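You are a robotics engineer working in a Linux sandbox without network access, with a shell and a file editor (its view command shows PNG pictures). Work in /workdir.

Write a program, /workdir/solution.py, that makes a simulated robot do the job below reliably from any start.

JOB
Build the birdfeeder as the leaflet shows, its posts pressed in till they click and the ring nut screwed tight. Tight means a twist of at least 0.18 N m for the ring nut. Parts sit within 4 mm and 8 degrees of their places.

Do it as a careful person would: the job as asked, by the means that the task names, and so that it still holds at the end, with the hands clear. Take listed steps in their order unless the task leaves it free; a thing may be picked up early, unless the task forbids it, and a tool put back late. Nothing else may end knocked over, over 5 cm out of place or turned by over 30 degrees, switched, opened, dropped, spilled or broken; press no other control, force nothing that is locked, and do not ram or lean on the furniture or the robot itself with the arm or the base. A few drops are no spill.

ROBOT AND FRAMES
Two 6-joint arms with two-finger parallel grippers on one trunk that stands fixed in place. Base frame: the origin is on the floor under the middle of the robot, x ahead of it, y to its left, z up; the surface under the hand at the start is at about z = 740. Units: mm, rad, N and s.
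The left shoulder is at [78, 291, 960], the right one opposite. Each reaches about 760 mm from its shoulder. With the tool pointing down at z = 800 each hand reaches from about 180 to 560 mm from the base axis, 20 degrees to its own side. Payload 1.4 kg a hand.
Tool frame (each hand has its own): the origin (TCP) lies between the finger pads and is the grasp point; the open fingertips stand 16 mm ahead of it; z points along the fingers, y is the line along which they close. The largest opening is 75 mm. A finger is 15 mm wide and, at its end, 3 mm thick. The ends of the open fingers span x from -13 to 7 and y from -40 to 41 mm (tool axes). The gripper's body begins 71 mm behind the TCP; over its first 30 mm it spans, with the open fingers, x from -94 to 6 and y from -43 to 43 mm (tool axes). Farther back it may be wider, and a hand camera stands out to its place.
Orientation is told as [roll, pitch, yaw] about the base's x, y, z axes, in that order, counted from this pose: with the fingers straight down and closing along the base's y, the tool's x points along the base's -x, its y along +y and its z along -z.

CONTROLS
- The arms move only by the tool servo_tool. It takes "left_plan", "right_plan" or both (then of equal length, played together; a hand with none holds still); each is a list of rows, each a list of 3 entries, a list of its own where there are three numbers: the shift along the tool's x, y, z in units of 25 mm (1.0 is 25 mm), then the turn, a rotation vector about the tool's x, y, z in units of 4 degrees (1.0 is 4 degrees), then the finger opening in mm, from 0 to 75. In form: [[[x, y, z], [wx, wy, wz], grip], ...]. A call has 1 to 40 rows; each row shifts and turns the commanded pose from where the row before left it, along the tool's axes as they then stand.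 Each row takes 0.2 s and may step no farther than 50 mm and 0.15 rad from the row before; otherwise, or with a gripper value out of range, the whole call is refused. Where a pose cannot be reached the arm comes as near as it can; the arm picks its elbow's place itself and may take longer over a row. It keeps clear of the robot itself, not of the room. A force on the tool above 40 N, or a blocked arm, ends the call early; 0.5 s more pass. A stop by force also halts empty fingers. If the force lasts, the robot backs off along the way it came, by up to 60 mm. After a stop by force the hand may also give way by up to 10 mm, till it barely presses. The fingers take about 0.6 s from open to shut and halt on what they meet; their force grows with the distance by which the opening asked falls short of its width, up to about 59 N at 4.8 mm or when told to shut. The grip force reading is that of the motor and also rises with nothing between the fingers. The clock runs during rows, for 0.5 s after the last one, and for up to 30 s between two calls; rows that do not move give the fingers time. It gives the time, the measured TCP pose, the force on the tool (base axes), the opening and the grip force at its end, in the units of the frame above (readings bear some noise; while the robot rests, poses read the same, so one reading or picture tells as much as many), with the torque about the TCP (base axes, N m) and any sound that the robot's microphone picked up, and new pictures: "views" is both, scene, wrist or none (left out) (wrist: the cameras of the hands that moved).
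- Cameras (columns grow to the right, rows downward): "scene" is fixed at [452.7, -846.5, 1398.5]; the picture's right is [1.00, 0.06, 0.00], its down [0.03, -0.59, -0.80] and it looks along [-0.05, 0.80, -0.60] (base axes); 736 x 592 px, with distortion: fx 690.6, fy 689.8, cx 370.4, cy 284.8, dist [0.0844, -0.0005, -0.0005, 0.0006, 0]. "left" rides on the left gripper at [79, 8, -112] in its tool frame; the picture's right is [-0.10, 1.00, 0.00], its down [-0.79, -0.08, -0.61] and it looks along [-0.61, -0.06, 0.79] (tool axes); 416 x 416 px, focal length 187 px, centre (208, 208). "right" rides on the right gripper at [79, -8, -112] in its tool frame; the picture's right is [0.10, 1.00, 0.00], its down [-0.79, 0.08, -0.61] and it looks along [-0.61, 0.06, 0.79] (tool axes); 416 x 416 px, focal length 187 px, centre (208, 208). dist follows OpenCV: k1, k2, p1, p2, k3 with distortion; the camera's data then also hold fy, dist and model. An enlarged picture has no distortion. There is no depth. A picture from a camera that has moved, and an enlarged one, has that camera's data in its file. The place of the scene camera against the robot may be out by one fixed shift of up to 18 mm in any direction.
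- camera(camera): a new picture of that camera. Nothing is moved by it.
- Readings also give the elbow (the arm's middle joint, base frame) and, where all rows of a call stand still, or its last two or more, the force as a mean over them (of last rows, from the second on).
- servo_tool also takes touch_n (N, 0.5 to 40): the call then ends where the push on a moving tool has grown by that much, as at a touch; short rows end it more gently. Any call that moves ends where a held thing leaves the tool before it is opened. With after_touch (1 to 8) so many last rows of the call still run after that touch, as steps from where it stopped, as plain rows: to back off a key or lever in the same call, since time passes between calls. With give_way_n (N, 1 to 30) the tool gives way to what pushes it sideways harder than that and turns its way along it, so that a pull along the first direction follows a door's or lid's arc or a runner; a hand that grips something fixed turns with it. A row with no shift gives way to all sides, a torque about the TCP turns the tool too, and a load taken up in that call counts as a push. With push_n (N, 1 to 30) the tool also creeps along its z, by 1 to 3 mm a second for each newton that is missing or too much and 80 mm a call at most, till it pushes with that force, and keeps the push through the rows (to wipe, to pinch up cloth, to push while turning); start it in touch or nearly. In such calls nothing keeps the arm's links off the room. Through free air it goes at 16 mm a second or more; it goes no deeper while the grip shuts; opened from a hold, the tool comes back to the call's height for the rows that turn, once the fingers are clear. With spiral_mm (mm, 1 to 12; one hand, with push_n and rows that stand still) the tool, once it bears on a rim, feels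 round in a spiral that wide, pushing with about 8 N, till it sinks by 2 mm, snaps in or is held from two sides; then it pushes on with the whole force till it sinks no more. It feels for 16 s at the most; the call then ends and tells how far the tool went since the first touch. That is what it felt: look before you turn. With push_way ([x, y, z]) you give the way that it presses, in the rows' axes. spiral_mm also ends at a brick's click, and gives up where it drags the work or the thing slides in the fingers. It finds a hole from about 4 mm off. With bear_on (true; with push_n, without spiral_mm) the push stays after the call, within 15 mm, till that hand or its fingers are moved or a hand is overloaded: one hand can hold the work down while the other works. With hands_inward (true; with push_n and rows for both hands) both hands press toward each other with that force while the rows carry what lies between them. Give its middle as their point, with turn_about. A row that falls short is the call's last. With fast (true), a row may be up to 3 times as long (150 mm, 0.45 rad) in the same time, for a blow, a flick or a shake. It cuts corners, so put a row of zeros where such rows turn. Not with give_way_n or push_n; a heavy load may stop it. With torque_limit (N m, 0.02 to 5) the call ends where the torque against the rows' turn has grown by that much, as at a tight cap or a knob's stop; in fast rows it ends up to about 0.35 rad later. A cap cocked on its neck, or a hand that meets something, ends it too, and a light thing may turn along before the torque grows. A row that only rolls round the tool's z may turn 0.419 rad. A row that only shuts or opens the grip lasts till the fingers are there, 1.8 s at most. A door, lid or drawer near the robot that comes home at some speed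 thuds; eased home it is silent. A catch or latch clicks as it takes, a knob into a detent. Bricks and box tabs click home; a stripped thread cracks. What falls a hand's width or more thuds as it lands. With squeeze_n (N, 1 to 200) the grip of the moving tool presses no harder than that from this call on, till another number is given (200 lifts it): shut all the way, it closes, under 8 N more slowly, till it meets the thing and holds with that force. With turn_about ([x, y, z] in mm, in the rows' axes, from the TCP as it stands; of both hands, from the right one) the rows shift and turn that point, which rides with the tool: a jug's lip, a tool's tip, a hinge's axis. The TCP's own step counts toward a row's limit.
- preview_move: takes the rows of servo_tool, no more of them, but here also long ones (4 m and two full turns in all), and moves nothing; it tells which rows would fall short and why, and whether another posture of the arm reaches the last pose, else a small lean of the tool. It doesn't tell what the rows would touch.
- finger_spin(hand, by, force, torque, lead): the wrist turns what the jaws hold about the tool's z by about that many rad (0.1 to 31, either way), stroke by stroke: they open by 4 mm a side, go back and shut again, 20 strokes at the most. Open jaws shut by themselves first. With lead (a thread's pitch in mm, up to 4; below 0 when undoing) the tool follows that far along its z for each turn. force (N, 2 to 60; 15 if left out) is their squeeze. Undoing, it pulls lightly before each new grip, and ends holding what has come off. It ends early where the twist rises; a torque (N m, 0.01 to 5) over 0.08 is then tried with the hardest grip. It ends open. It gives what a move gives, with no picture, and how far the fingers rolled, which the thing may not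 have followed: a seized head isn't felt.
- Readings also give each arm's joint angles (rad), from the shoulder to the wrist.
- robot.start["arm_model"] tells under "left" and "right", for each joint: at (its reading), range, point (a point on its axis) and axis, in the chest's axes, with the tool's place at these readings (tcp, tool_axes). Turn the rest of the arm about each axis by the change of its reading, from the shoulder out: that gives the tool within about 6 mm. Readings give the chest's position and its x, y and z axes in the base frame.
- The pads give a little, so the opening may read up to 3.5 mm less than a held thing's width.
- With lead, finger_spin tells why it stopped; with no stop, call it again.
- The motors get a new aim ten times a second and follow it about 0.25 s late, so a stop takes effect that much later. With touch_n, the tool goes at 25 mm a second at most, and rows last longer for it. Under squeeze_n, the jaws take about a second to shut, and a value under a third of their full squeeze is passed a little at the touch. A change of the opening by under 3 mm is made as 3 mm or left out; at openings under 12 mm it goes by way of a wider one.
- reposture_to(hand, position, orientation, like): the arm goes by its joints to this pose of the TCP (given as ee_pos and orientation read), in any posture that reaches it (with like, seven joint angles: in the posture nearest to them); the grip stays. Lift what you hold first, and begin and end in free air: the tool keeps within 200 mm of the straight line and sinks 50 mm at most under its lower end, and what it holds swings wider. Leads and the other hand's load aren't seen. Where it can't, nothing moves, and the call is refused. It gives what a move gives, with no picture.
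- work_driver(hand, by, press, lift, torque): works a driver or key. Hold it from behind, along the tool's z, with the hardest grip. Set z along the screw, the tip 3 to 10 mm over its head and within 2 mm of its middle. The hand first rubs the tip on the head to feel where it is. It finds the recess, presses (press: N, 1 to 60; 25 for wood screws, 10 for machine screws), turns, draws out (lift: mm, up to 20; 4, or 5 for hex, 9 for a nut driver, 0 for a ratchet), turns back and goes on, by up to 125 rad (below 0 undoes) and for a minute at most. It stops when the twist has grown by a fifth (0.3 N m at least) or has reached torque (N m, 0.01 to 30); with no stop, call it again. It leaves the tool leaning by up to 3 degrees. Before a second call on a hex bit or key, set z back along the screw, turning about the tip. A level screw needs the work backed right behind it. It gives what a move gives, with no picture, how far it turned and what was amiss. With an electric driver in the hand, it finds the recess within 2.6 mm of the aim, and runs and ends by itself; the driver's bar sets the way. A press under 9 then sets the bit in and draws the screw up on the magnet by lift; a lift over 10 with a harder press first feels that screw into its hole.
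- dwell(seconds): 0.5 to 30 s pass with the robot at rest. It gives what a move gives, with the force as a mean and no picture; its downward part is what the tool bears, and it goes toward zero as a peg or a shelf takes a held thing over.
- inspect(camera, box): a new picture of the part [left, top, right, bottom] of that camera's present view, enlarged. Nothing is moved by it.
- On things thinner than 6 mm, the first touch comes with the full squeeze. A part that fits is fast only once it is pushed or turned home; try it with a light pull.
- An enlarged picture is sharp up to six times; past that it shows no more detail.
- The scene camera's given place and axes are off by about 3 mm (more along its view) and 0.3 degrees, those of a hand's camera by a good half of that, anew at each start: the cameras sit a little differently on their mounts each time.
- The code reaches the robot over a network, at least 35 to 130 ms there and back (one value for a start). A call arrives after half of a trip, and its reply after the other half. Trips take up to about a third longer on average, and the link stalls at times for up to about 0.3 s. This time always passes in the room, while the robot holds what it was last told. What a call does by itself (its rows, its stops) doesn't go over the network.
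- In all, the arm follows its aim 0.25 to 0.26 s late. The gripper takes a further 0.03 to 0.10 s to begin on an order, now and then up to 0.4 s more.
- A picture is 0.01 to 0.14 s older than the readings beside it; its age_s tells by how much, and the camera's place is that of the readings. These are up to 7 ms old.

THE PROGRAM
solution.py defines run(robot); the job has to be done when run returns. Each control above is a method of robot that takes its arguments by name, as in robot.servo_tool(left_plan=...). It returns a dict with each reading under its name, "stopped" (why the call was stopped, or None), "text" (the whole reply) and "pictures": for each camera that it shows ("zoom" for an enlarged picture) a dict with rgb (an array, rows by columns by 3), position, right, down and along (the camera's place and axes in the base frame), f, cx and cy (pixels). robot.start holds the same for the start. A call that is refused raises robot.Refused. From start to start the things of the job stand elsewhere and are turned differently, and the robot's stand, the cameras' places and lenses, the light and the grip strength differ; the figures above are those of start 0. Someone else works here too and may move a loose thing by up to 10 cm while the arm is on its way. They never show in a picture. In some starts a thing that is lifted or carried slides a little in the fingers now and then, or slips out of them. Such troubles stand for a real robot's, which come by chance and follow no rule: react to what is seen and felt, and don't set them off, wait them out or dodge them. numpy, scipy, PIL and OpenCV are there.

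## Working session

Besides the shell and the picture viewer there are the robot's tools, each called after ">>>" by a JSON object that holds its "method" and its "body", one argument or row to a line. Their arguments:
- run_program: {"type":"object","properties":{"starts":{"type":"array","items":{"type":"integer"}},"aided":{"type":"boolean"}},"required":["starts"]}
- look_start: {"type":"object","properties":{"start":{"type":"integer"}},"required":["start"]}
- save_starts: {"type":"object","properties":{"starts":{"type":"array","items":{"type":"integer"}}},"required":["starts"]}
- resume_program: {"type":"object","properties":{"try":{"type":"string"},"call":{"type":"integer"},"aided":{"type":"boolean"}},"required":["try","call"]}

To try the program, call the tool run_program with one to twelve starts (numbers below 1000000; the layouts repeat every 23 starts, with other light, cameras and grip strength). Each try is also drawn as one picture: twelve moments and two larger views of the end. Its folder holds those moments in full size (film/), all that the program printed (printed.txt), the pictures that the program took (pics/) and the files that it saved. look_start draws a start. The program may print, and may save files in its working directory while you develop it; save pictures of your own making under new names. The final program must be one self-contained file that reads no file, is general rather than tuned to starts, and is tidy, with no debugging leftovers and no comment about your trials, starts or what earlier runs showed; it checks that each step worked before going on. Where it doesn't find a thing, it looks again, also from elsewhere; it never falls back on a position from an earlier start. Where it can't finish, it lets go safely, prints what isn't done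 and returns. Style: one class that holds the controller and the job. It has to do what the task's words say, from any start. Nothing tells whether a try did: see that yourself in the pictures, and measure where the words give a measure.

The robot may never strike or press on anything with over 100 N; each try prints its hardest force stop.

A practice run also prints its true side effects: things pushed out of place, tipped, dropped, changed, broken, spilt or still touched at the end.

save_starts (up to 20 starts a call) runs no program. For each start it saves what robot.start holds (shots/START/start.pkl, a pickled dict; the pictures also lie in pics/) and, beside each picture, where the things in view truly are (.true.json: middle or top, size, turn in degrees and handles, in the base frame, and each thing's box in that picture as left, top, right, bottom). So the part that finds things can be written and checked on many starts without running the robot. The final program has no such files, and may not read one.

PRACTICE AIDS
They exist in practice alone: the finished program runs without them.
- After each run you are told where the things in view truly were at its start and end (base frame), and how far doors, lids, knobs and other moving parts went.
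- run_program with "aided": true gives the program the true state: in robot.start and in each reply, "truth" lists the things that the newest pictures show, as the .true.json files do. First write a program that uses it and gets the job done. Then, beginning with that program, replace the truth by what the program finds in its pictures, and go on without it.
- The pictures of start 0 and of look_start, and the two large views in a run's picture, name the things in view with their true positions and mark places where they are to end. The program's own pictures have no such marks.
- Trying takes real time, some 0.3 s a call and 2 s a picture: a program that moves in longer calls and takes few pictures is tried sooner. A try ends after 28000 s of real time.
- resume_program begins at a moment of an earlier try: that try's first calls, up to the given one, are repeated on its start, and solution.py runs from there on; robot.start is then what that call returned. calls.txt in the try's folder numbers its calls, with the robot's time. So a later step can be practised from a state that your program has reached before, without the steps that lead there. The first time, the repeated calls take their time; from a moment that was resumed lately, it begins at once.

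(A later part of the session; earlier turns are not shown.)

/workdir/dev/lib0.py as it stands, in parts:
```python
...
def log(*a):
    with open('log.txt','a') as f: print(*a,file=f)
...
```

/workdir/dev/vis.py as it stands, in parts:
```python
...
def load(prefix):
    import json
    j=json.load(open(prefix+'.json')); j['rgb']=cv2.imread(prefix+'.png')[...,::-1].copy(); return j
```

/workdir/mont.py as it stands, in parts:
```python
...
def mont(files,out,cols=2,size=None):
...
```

View /workdir/start0/pics/000_scene.png

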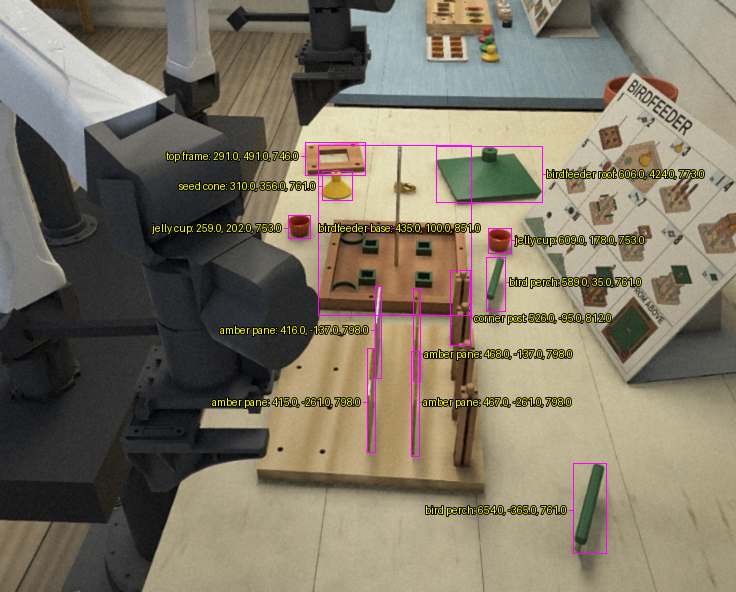

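```bash
cd /workdir; cat mont.py; python3 - <<'E'
import json,glob
for k in range(12):
    T={}
    for f in sorted(glob.glob(f'shots/{k}/pics/*.true.json')):
        j=json.load(open(f))
        L=j if isinstance(j,list) else j.get('things',j)
        if k==0 and not T: print(str(j)[:600])
        for t in L:
            T[(t['name'],tuple(t.get('centre',t.get('middle',[0]))))]=t
    print(k,'; '.join('%s(%d,%d,%s)'%(n[0].split()[-1],n[1][0],n[1][1],t.get('yaw')) for n,t in sorted(T.items())))
E
```

```text
import sys, cv2, numpy as np
def mont(files,out,cols=2,size=None):
    ims=[cv2.imread(f) if isinstance(f,str) else f for f in files]
    if size: ims=[cv2.resize(i,(size,int(i.shape[0]*size/i.shape[1])),interpolation=cv2.INTER_AREA) for i in ims]
    h=max(i.shape[0] for i in ims); w=max(i.shape[1] for i in ims)
    rows=(len(ims)+cols-1)//cols
    can=np.zeros((rows*h,cols*w,3),np.uint8)
    for k,i in enumerate(ims):
        can[(k//cols)*h:(k//cols)*h+i.shape[0],(k%cols)*w:(k%cols)*w+i.shape[1]]=i
    cv2.imwrite(out,can)
if __name__=='__main__':
    mont(sys.argv[4:],sys.argv[1],int(sys.argv[2]),int(sys.argv[3]) or None)
{'time_s': 0.0, 'things': [{'name': 'birdfeeder base', 'centre': [435.0, 100.0, 851.0], 'size': [230.0, 230.0, 222.0], 'yaw': -90.0, 'tilt': 0, 'foot_top_z': [740.0, 962.0], 'box': [127, 119, 253, 265]}, {'name': 'seed cone', 'centre': [310.0, 356.0, 761.0], 'size': [60.0, 57.0, 42.0], 'yaw': 91.0, 'tilt': 0, 'foot_top_z': [740.0, 782.0], 'box': [316, 82, 356, 122]}, {'name': 'amber pane', 'centre': [468.0, -137.0, 798.0], 'size': [79.0, 3.0, 108.0], 'yaw': -91.0, 'tilt': 0, 'foot_top_z': [744.0, 852.0], 'box': [65, 201, 119, 232]}, {'name': 'bird perch', 'centre': [251.0, -178.0, 761.0], 'siz
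0 pane(415,-261,-91.0); pane(416,-137,-91.0); pane(467,-261,-91.0); pane(468,-137,-91.0); perch(251,-178,-146.0); perch(252,0,-43.0); perch(589,35,-104.0); perch(654,-365,-112.0); base(435,100,-90.0); roof(606,424,-77.0); post(526,-95,-91.0); cup(259,202,-123.0); cup(609,178,144.0); washer(252,98,177.0); cone(310,356,91.0); frame(291,491,-169.0)
1 pane(471,-307,-90.0); pane(471,-183,-90.0); pane(523,-307,-90.0); pane(523,-183,-90.0); perch(315,-86,-103.0); perch(415,-94,-174.0); perch(513,-497,49.0); perch(651,-195,116.0); base(513,71,-102.0); roof(603,452,88.0); post(580,-140,-90.0); cup(318,60,82.0); cup(390,266,48.0); washer(329,297,50.0); cone(531,294,-78.0); frame(362,489,-22.0)
2 pane(421,-207,-90.0); pane(421,-83,-90.0); pane(473,-207,-90.0); pane(473,-83,-90.0); perch(261,-111,-34.0); perch(262,-297,49.0); perch(268,27,42.0); perch(665,-298,84.0); base(464,138,79.0); roof(526,541,-102.0); post(530,-40,-90.0); cup(233,116,2.0); cup(408,349,-97.0); washer(263,173,-168.0); cone(528,373,-154.0); frame(293,463,171.0)
3 pane(421,-357,-90.0); pane(421,-233,-90.0); pane(473,-357,-90.0); pane(473,-233,-90.0); perch(275,-488,140.0); perch(442,-510,17.0); perch(617,-455,180.0); perch(627,-221,79.0); base(440,4,178.0); roof(607,387,65.0); post(530,-190,-90.0); cup(298,194,105.0); cup(609,-74,143.0); washer(372,216,47.0); cone(614,95,-104.0); frame(311,375,95.0)
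4 pane(371,-207,-90.0); pane(371,-83,-90.0); pane(423,-207,-90.0); pane(423,-83,-90.0); perch(207,-196,93.0); perch(211,-45,-50.0); perch(259,170,-116.0); perch(335,-326,-20.0); base(453,140,-83.0); roof(571,544,-156.0); post(480,-40,-90.0); cup(187,223,-131.0); cup(233,65,-65.0); washer(358,324,63.0); cone(556,351,-43.0); frame(332,550,-47.0)
5 pane(426,-302,-91.0); pane(428,-178,-91.0); pane(478,-302,-91.0); pane(480,-178,-91.0); perch(331,-108,28.0); perch(398,-402,-5.0); perch(607,53,102.0); perch(629,-185,-95.0); base(430,62,95.0); roof(685,387,56.0); post(538,-136,-91.0); cup(463,251,58.0); cup(643,-36,-176.0); washer(269,102,79.0); cone(621,207,-121.0); frame(395,468,-90.0)
6 pane(421,-357,-90.0); pane(421,-233,-90.0); pane(473,-357,-90.0); pane(473,-233,-90.0); perch(264,-448,-13.0); perch(492,-507,-121.0); perch(630,-496,118.0); perch(658,-347,-81.0); base(479,-10,91.0); roof(589,342,-164.0); post(530,-190,-90.0); cup(244,68,-40.0); cup(554,166,-107.0); washer(330,144,-100.0); cone(426,209,-15.0); frame(333,448,-90.0)
7 pane(401,-222,-88.0); pane(406,-346,-88.0); pane(453,-221,-88.0); pane(458,-345,-88.0); perch(242,-327,-81.0); perch(280,-174,56.0); perch(352,-356,-88.0); perch(619,-354,-72.0); base(350,23,-91.0); roof(618,351,99.0); post(509,-176,-88.0); cup(354,199,-95.0); cup(569,-94,18.0); washer(494,221,118.0); cone(559,175,-175.0); frame(308,368,133.0)
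8 pane(458,-317,-92.0); pane(463,-193,-92.0); pane(510,-319,-92.0); pane(515,-195,-92.0); perch(263,55,66.0); perch(273,-85,61.0); perch(278,-211,86.0); perch(329,-374,101.0); base(450,31,-98.0); roof(505,429,-154.0); post(574,-154,-92.0); cup(271,173,8.0); cup(358,204,-118.0); washer(384,271,107.0); cone(521,257,84.0); frame(304,397,-9.0)
9 pane(421,-407,-90.0); pane(421,-283,-90.0); pane(473,-407,-90.0); pane(473,-283,-90.0); perch(247,-154,-87.0); perch(249,-311,57.0); perch(431,-509,41.0); perch(737,-428,159.0); base(418,-60,175.0); roof(548,335,-142.0); post(530,-240,-90.0); cup(286,180,-159.0); cup(577,127,-162.0); washer(226,76,91.0); cone(404,134,75.0); frame(334,298,-12.0)
10 pane(421,-307,-90.0); pane(421,-183,-90.0); pane(473,-307,-90.0); pane(473,-183,-90.0); perch(213,-82,-97.0); perch(258,-316,80.0); perch(443,-466,-177.0); perch(650,-405,39.0); base(364,47,-92.0); roof(634,456,-72.0); post(530,-140,-90.0); cup(595,-9,57.0); cup(608,107,29.0); washer(519,160,99.0); cone(273,245,-45.0); frame(420,509,126.0)
11 pane(376,-226,-89.0); pane(378,-350,-89.0); pane(428,-225,-89.0); pane(430,-349,-89.0); perch(221,-413,36.0); perch(263,-76,101.0); perch(415,-504,-79.0); perch(544,-250,92.0); base(415,9,-89.0); roof(533,365,-109.0); post(484,-181,-89.0); cup(281,177,175.0); cup(590,200,13.0); washer(221,159,-169.0); cone(369,177,-167.0); frame(298,367,-61.0)
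```

```bash
cd /workdir; python3 mont.py /tmp/m.png 4 490 $(for k in 0 1 2 3 4 5 6 7 8 9 10 11; do ls shots/$k/pics/*scene.png; done)
```

```text
(no output)
```

View /tmp/m.png

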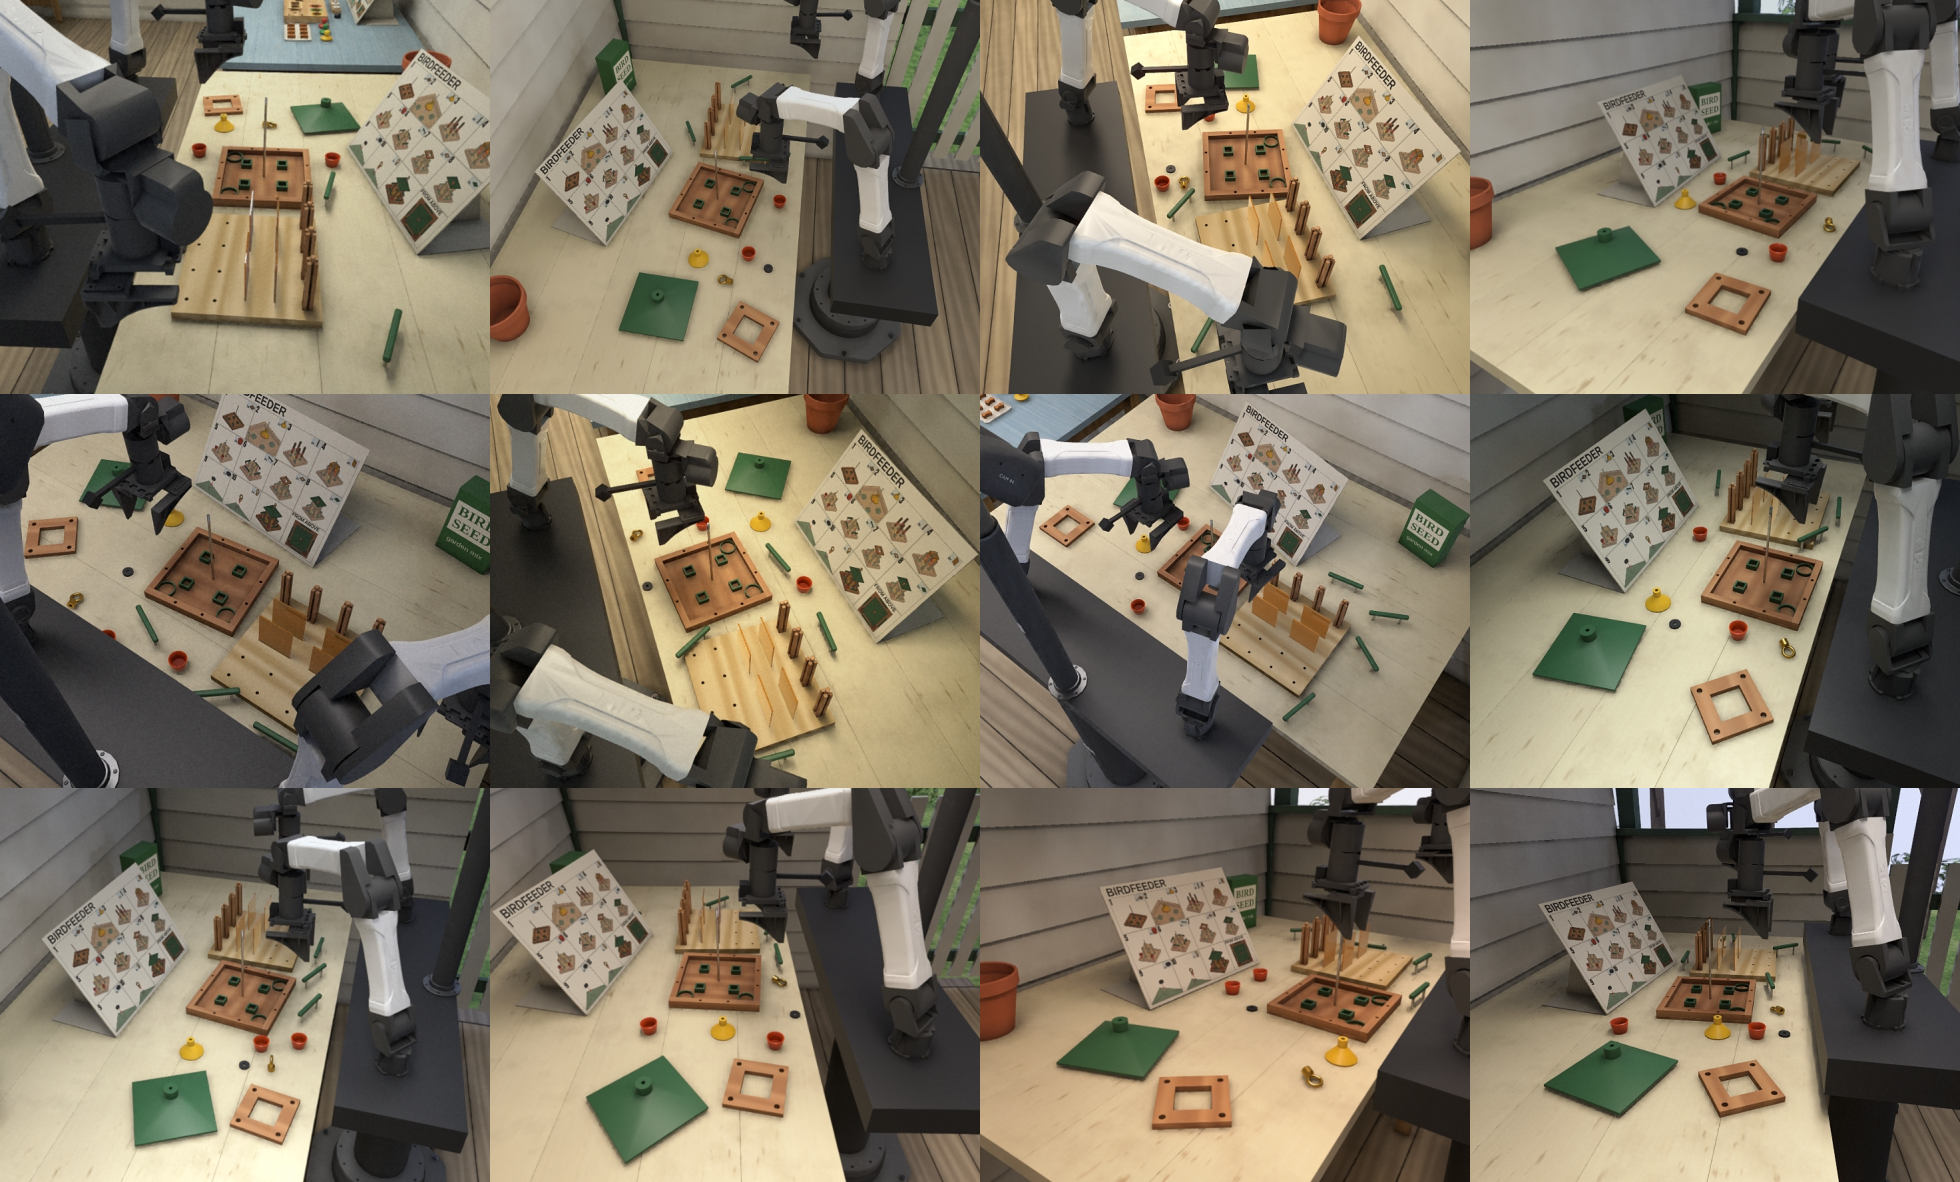

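```bash
cd /workdir; python3 - <<'E'
import pickle,cv2,mont
L=pickle.load(open('runs/009_start11/log.pkl','rb'))
print(len(L),[ (i,e['cam'][0],e['tag']) for i,e in enumerate(L)])
ims=[e['pic']['rgb'][...,::-1].copy() for e in L if e['cam']!='scene']
print(len(ims))
for i,im in enumerate(ims): cv2.putText(im,str(i),(5,20),0,0.7,(255,0,255),2)
mont.mont(ims[-48:],'/tmp/m.png',8,240)
E
```

```text
47 [(0, 's', ''), (1, 's', ''), (2, 's', ''), (3, 's', ''), (4, 's', ''), (5, 's', ''), (6, 's', ''), (7, 's', ''), (8, 's', ''), (9, 'l', ''), (10, 'l', ''), (11, 'l', ''), (12, 'l', ''), (13, 'l', ''), (14, 'l', ''), (15, 'l', ''), (16, 'l', ''), (17, 'l', ''), (18, 'l', ''), (19, 'l', ''), (20, 'l', ''), (21, 'l', 'full'), (22, 'l', 'cone'), (23, 'l', 'full'), (24, 'l', 'cone'), (25, 'l', 'full'), (26, 'l', 'cone'), (27, 'l', 'full'), (28, 'l', 'frame'), (29, 'l', 'full'), (30, 'l', 'frame'), (31, 'l', 'full'), (32, 'l', 'frame'), (33, 'l', 'full'), (34, 'l', 'roof'), (35, 'l', 'full'), (36, 'l', 'roof'), (37, 'l', 'full'), (38, 'l', 'washer'), (39, 'l', 'full'), (40, 'l', 'washer'), (41, 'l', 'full'), (42, 'l', 'cup'), (43, 'l', 'full'), (44, 'l', 'cup'), (45, 'l', 'full'), (46, 'l', 'cup')]
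38
```

View /tmp/m.png

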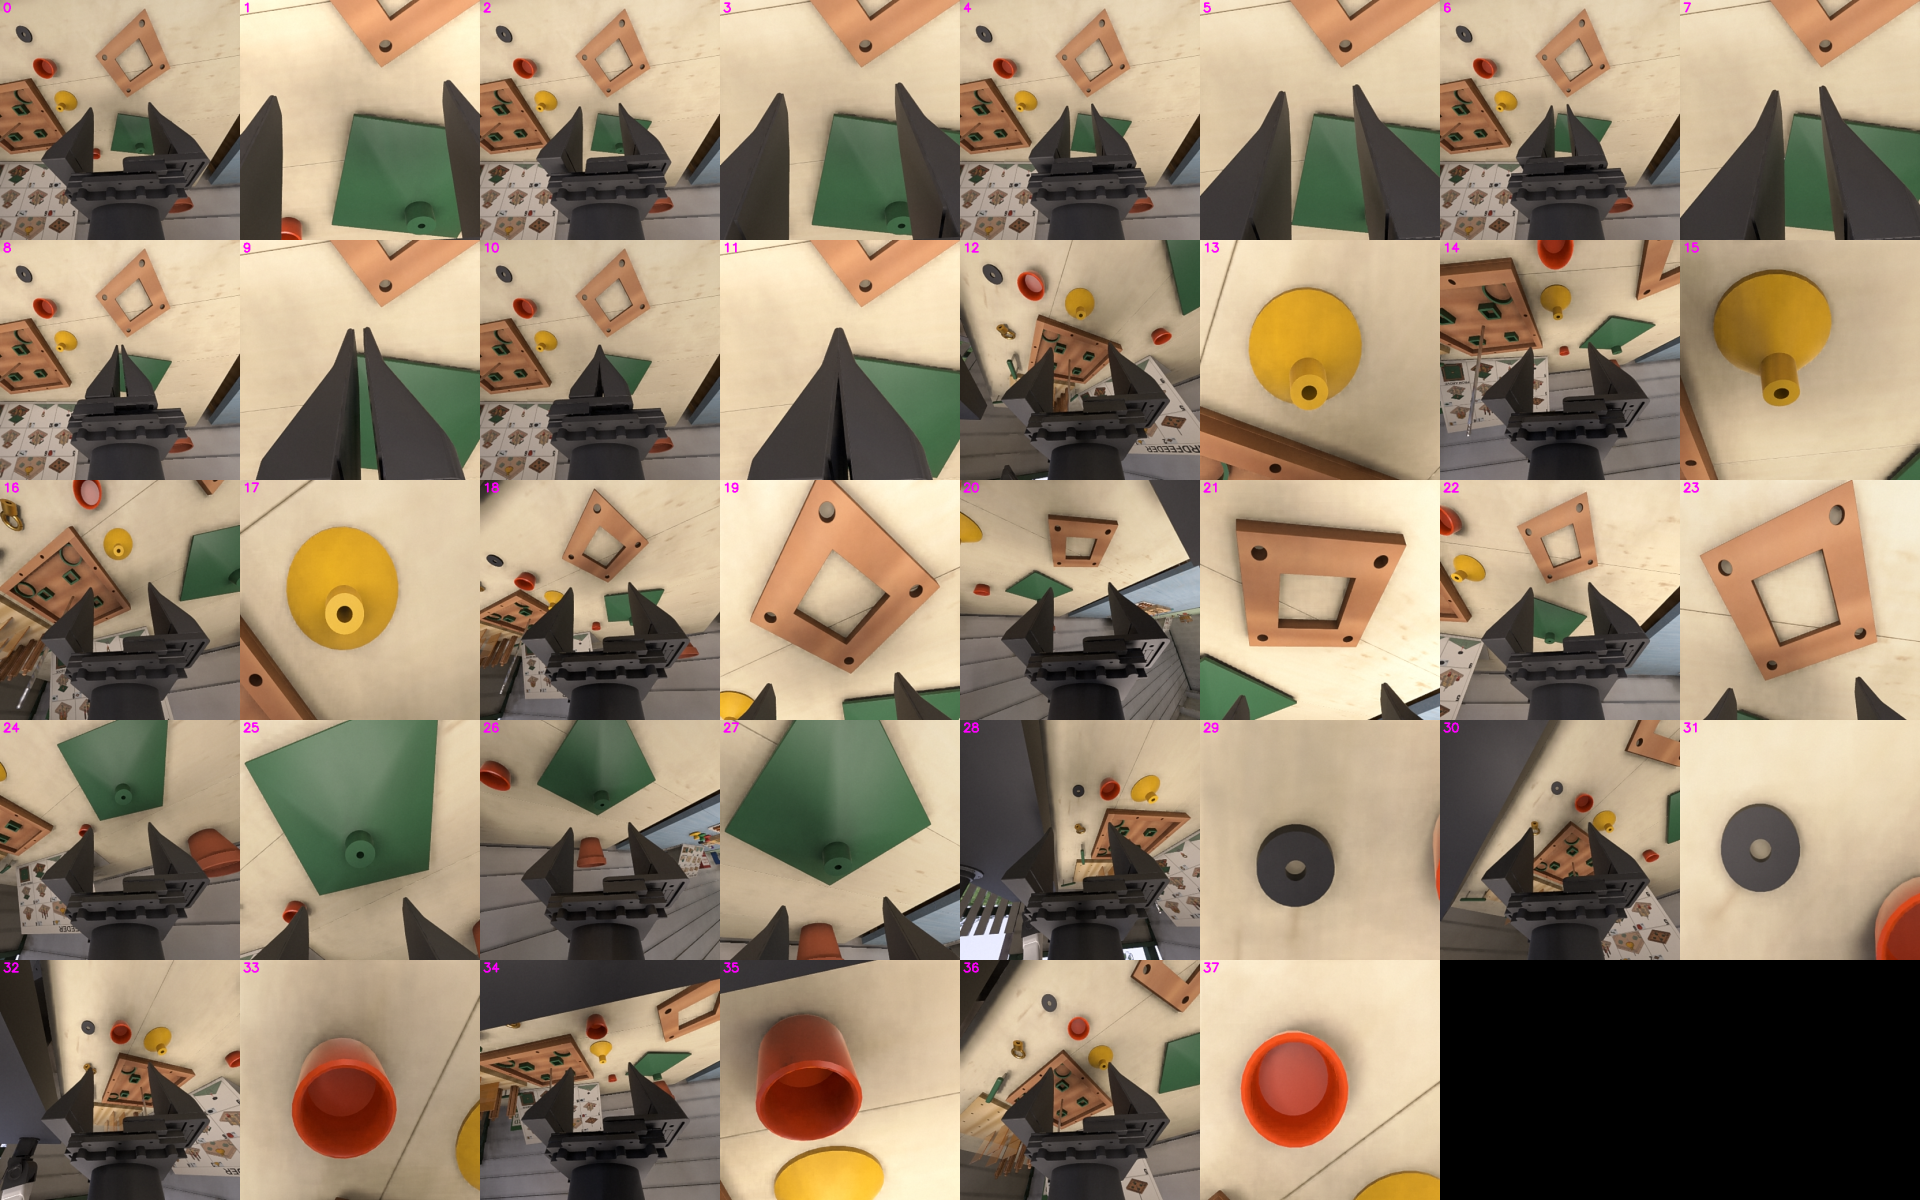

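```bash
cd /workdir; ls /tmp/*.pkl /tmp/*.py; python3 /tmp/u.py 2>&1 | grep -A1 'off+sag'; python3 - <<'E'
import pickle
s=pickle.load(open('/workdir/shots/3/start.pkl','rb'))
for k,v in s.items():
    if k=='pictures':
        for c,p in v.items(): print(c,{a:b for a,b in p.items() if a!='rgb'})
    elif k not in('text',): print(k,str(v)[:200])
E
```

```text
/tmp/D.pkl
/tmp/c.py
/tmp/cams.pkl
/tmp/leaf.py
/tmp/t.py
/tmp/u.py
('007_start1', 'left') off+sag rms [0.4  0.53 1.01 0.14 0.11 0.1 ]
      off [-0.66 -0.41  1.23 -1.03 -2.    1.17] sag [ 0.03 -0.15  0.28 -0.19] cam [ 0.94 -1.79 -5.39 -0.31  0.17  0.07] 
--
('007_start1', 'right') off+sag rms [0.55 0.53 1.19 0.23 0.14 0.22]
      off [ 0.52  0.3  -1.12  0.08  1.14 -2.88] sag [ 0.02  0.2  -0.08 -0.88] cam [ 1.22 -2.03  1.14  0.19 -0.38 -0.34] 
--
('007_start2', 'left') off+sag rms [0.57 1.06 0.77 0.13 0.16 0.12]
      off [-0.1   0.56 -1.92  3.3   1.44 -1.24] sag [-0.01  0.27  0.75 -0.01] cam [ 0.01 -0.87 -0.15 -0.12 -0.09 -0.05] 
--
('007_start2', 'right') off+sag rms [0.39 0.5  0.84 0.22 0.11 0.14]
      off [ 0.2  -0.37 -2.96 -0.47  0.28  0.56] sag [ 0.04  0.62 -0.34  0.14] cam [ 3.21 -1.24 -1.73  0.09 -0.23 -0.31] 
--
('007_start6', 'left') off+sag rms [0.73 0.88 1.01 0.18 0.14 0.11]
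      off [ 0.37  0.77 -2.91  1.21  1.3  -3.45] sag [-0.    0.46  0.49  0.46] cam [-1.2   1.84  3.58 -0.09  0.22  0.26] 
--
('007_start6', 'right') off+sag rms [0.61 0.57 0.95 0.23 0.14 0.13]
      off [-0.49 -0.56  0.12 -0.95 -0.75  3.8 ] sag [ 0.06  0.08  0.4  -0.23] cam [ 1.66 -1.28 -3.04 -0.27 -0.17 -0.2 ] 
stopped None
t 0.0
left_ee_pos [269.0, 47.0, 992.0]
left_orientation [-0.009, 0.0, -0.006]
left_contact_force [-0.4, 0.9, 0.1]
left_torque [0.03, 0.03, -0.01]
left_width 74.9
left_finger_force 0.0
left_joint angles [0.784, 0.33, 0.0, 1.393, 1.414, 1.564, 0.778]
left_elbow [134.9, 224.8, 1210.0]
right_ee_pos [359.8, -291.1, 960.7]
right_orientation [0.004, -0.003, 0.003]
right_contact_force [-2.1, -0.9, -0.3]
right_torque [0.01, 0.0, -0.01]
right_width 74.9
right_finger_force 0.1
right_joint angles [0.024, 0.272, 0.0, 1.592, 1.274, 1.567, 0.021]
right_elbow [151.0, -298.0, 1214.1]
chest position [-0.1, 0.1, 960.0]
chest axes [[1.0, -0.0004, 0.0], [0.0004, 1.0, 0.0], [0.0, 0.0, 1.0]]
scene {'position': array([7.0000e-01, 9.0490e+02, 1.2551e+03]), 'right': array([-0.8457, -0.5336,  0.    ]), 'down': array([-0.2249,  0.3565, -0.9068]), 'along': array([ 0.4838, -0.7669, -0.4216]), 'f': 637.8, 'cx': 370.4, 'cy': 284.8, 'fy': 637.1, 'dist': array([ 0.0844, -0.0005, -0.0005,  0.0006,  0.    ]), 'model': 'radial', 'age_s': 0.077}
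right {'position': array([ 280.5, -299.8, 1073.3]), 'right': array([-0.1007,  0.9949,  0.0029]), 'down': array([0.7847, 0.0777, 0.615 ]), 'along': array([ 0.6116,  0.0643, -0.7885]), 'f': 187.4, 'cx': 208.0, 'cy': 208.0, 'age_s': 0.021}
left {'position': array([ 191. ,   55.1, 1103.9]), 'right': array([ 0.1034,  0.9946, -0.0084]), 'down': array([ 0.7872, -0.0767,  0.6118]), 'along': array([ 0.6079, -0.0699, -0.7909]), 'f': 187.4, 'cx': 208.0, 'cy': 208.0, 'age_s': 0.048}
arm_model {'left': {'at': [0.78313, 0.33004, 0.0, 1.39207, 1.41424, 1.56451, 0.77772], 'range': [[-2.58309, 3.01942], [-1.53589, 2.05949], [0.0, 0.0], [0.03491, 3.05433], [-1.53589, 1.53589], [0.03491, 3.10669]
```

```bash
cd /workdir; python3 - <<'E'
import pickle,cv2,mont
L=pickle.load(open('runs/009_start11/log.pkl','rb'))
ims=[e['pic']['rgb'][...,::-1].copy() for e in L if e['cam']=='scene']
mont.mont(ims[:6],'/tmp/m.png',3,520)
E
ls runs/*/ | head -80
```

```text
runs/002_start1/:
pics

runs/003_start1/:
calls.txt
film
film.png
pics
printed.txt
solution.py

runs/004_start4/:
calls.txt
film
film.png
pics
printed.txt
solution.py

runs/005_start1/:
calls.txt
film
film.png
pics
printed.txt
solution.py

runs/006_start1/:
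calls.txt
film
film.png
pics
printed.txt
solution.py

runs/007_start1/:
calls.txt
film
film.png
log.pkl
pics
printed.txt
solution.py

runs/007_start2/:
calls.txt
film
film.png
log.pkl
pics
printed.txt
solution.py

runs/007_start6/:
calls.txt
film
film.png
log.pkl
pics
printed.txt
solution.py

runs/008_start11/:
calls.txt
film
film.png
log.txt
pics
printed.txt
solution.py

runs/009_start11/:
calls.txt
film
film.png
log.pkl
log.txt
pics
printed.txt
solution.py
```

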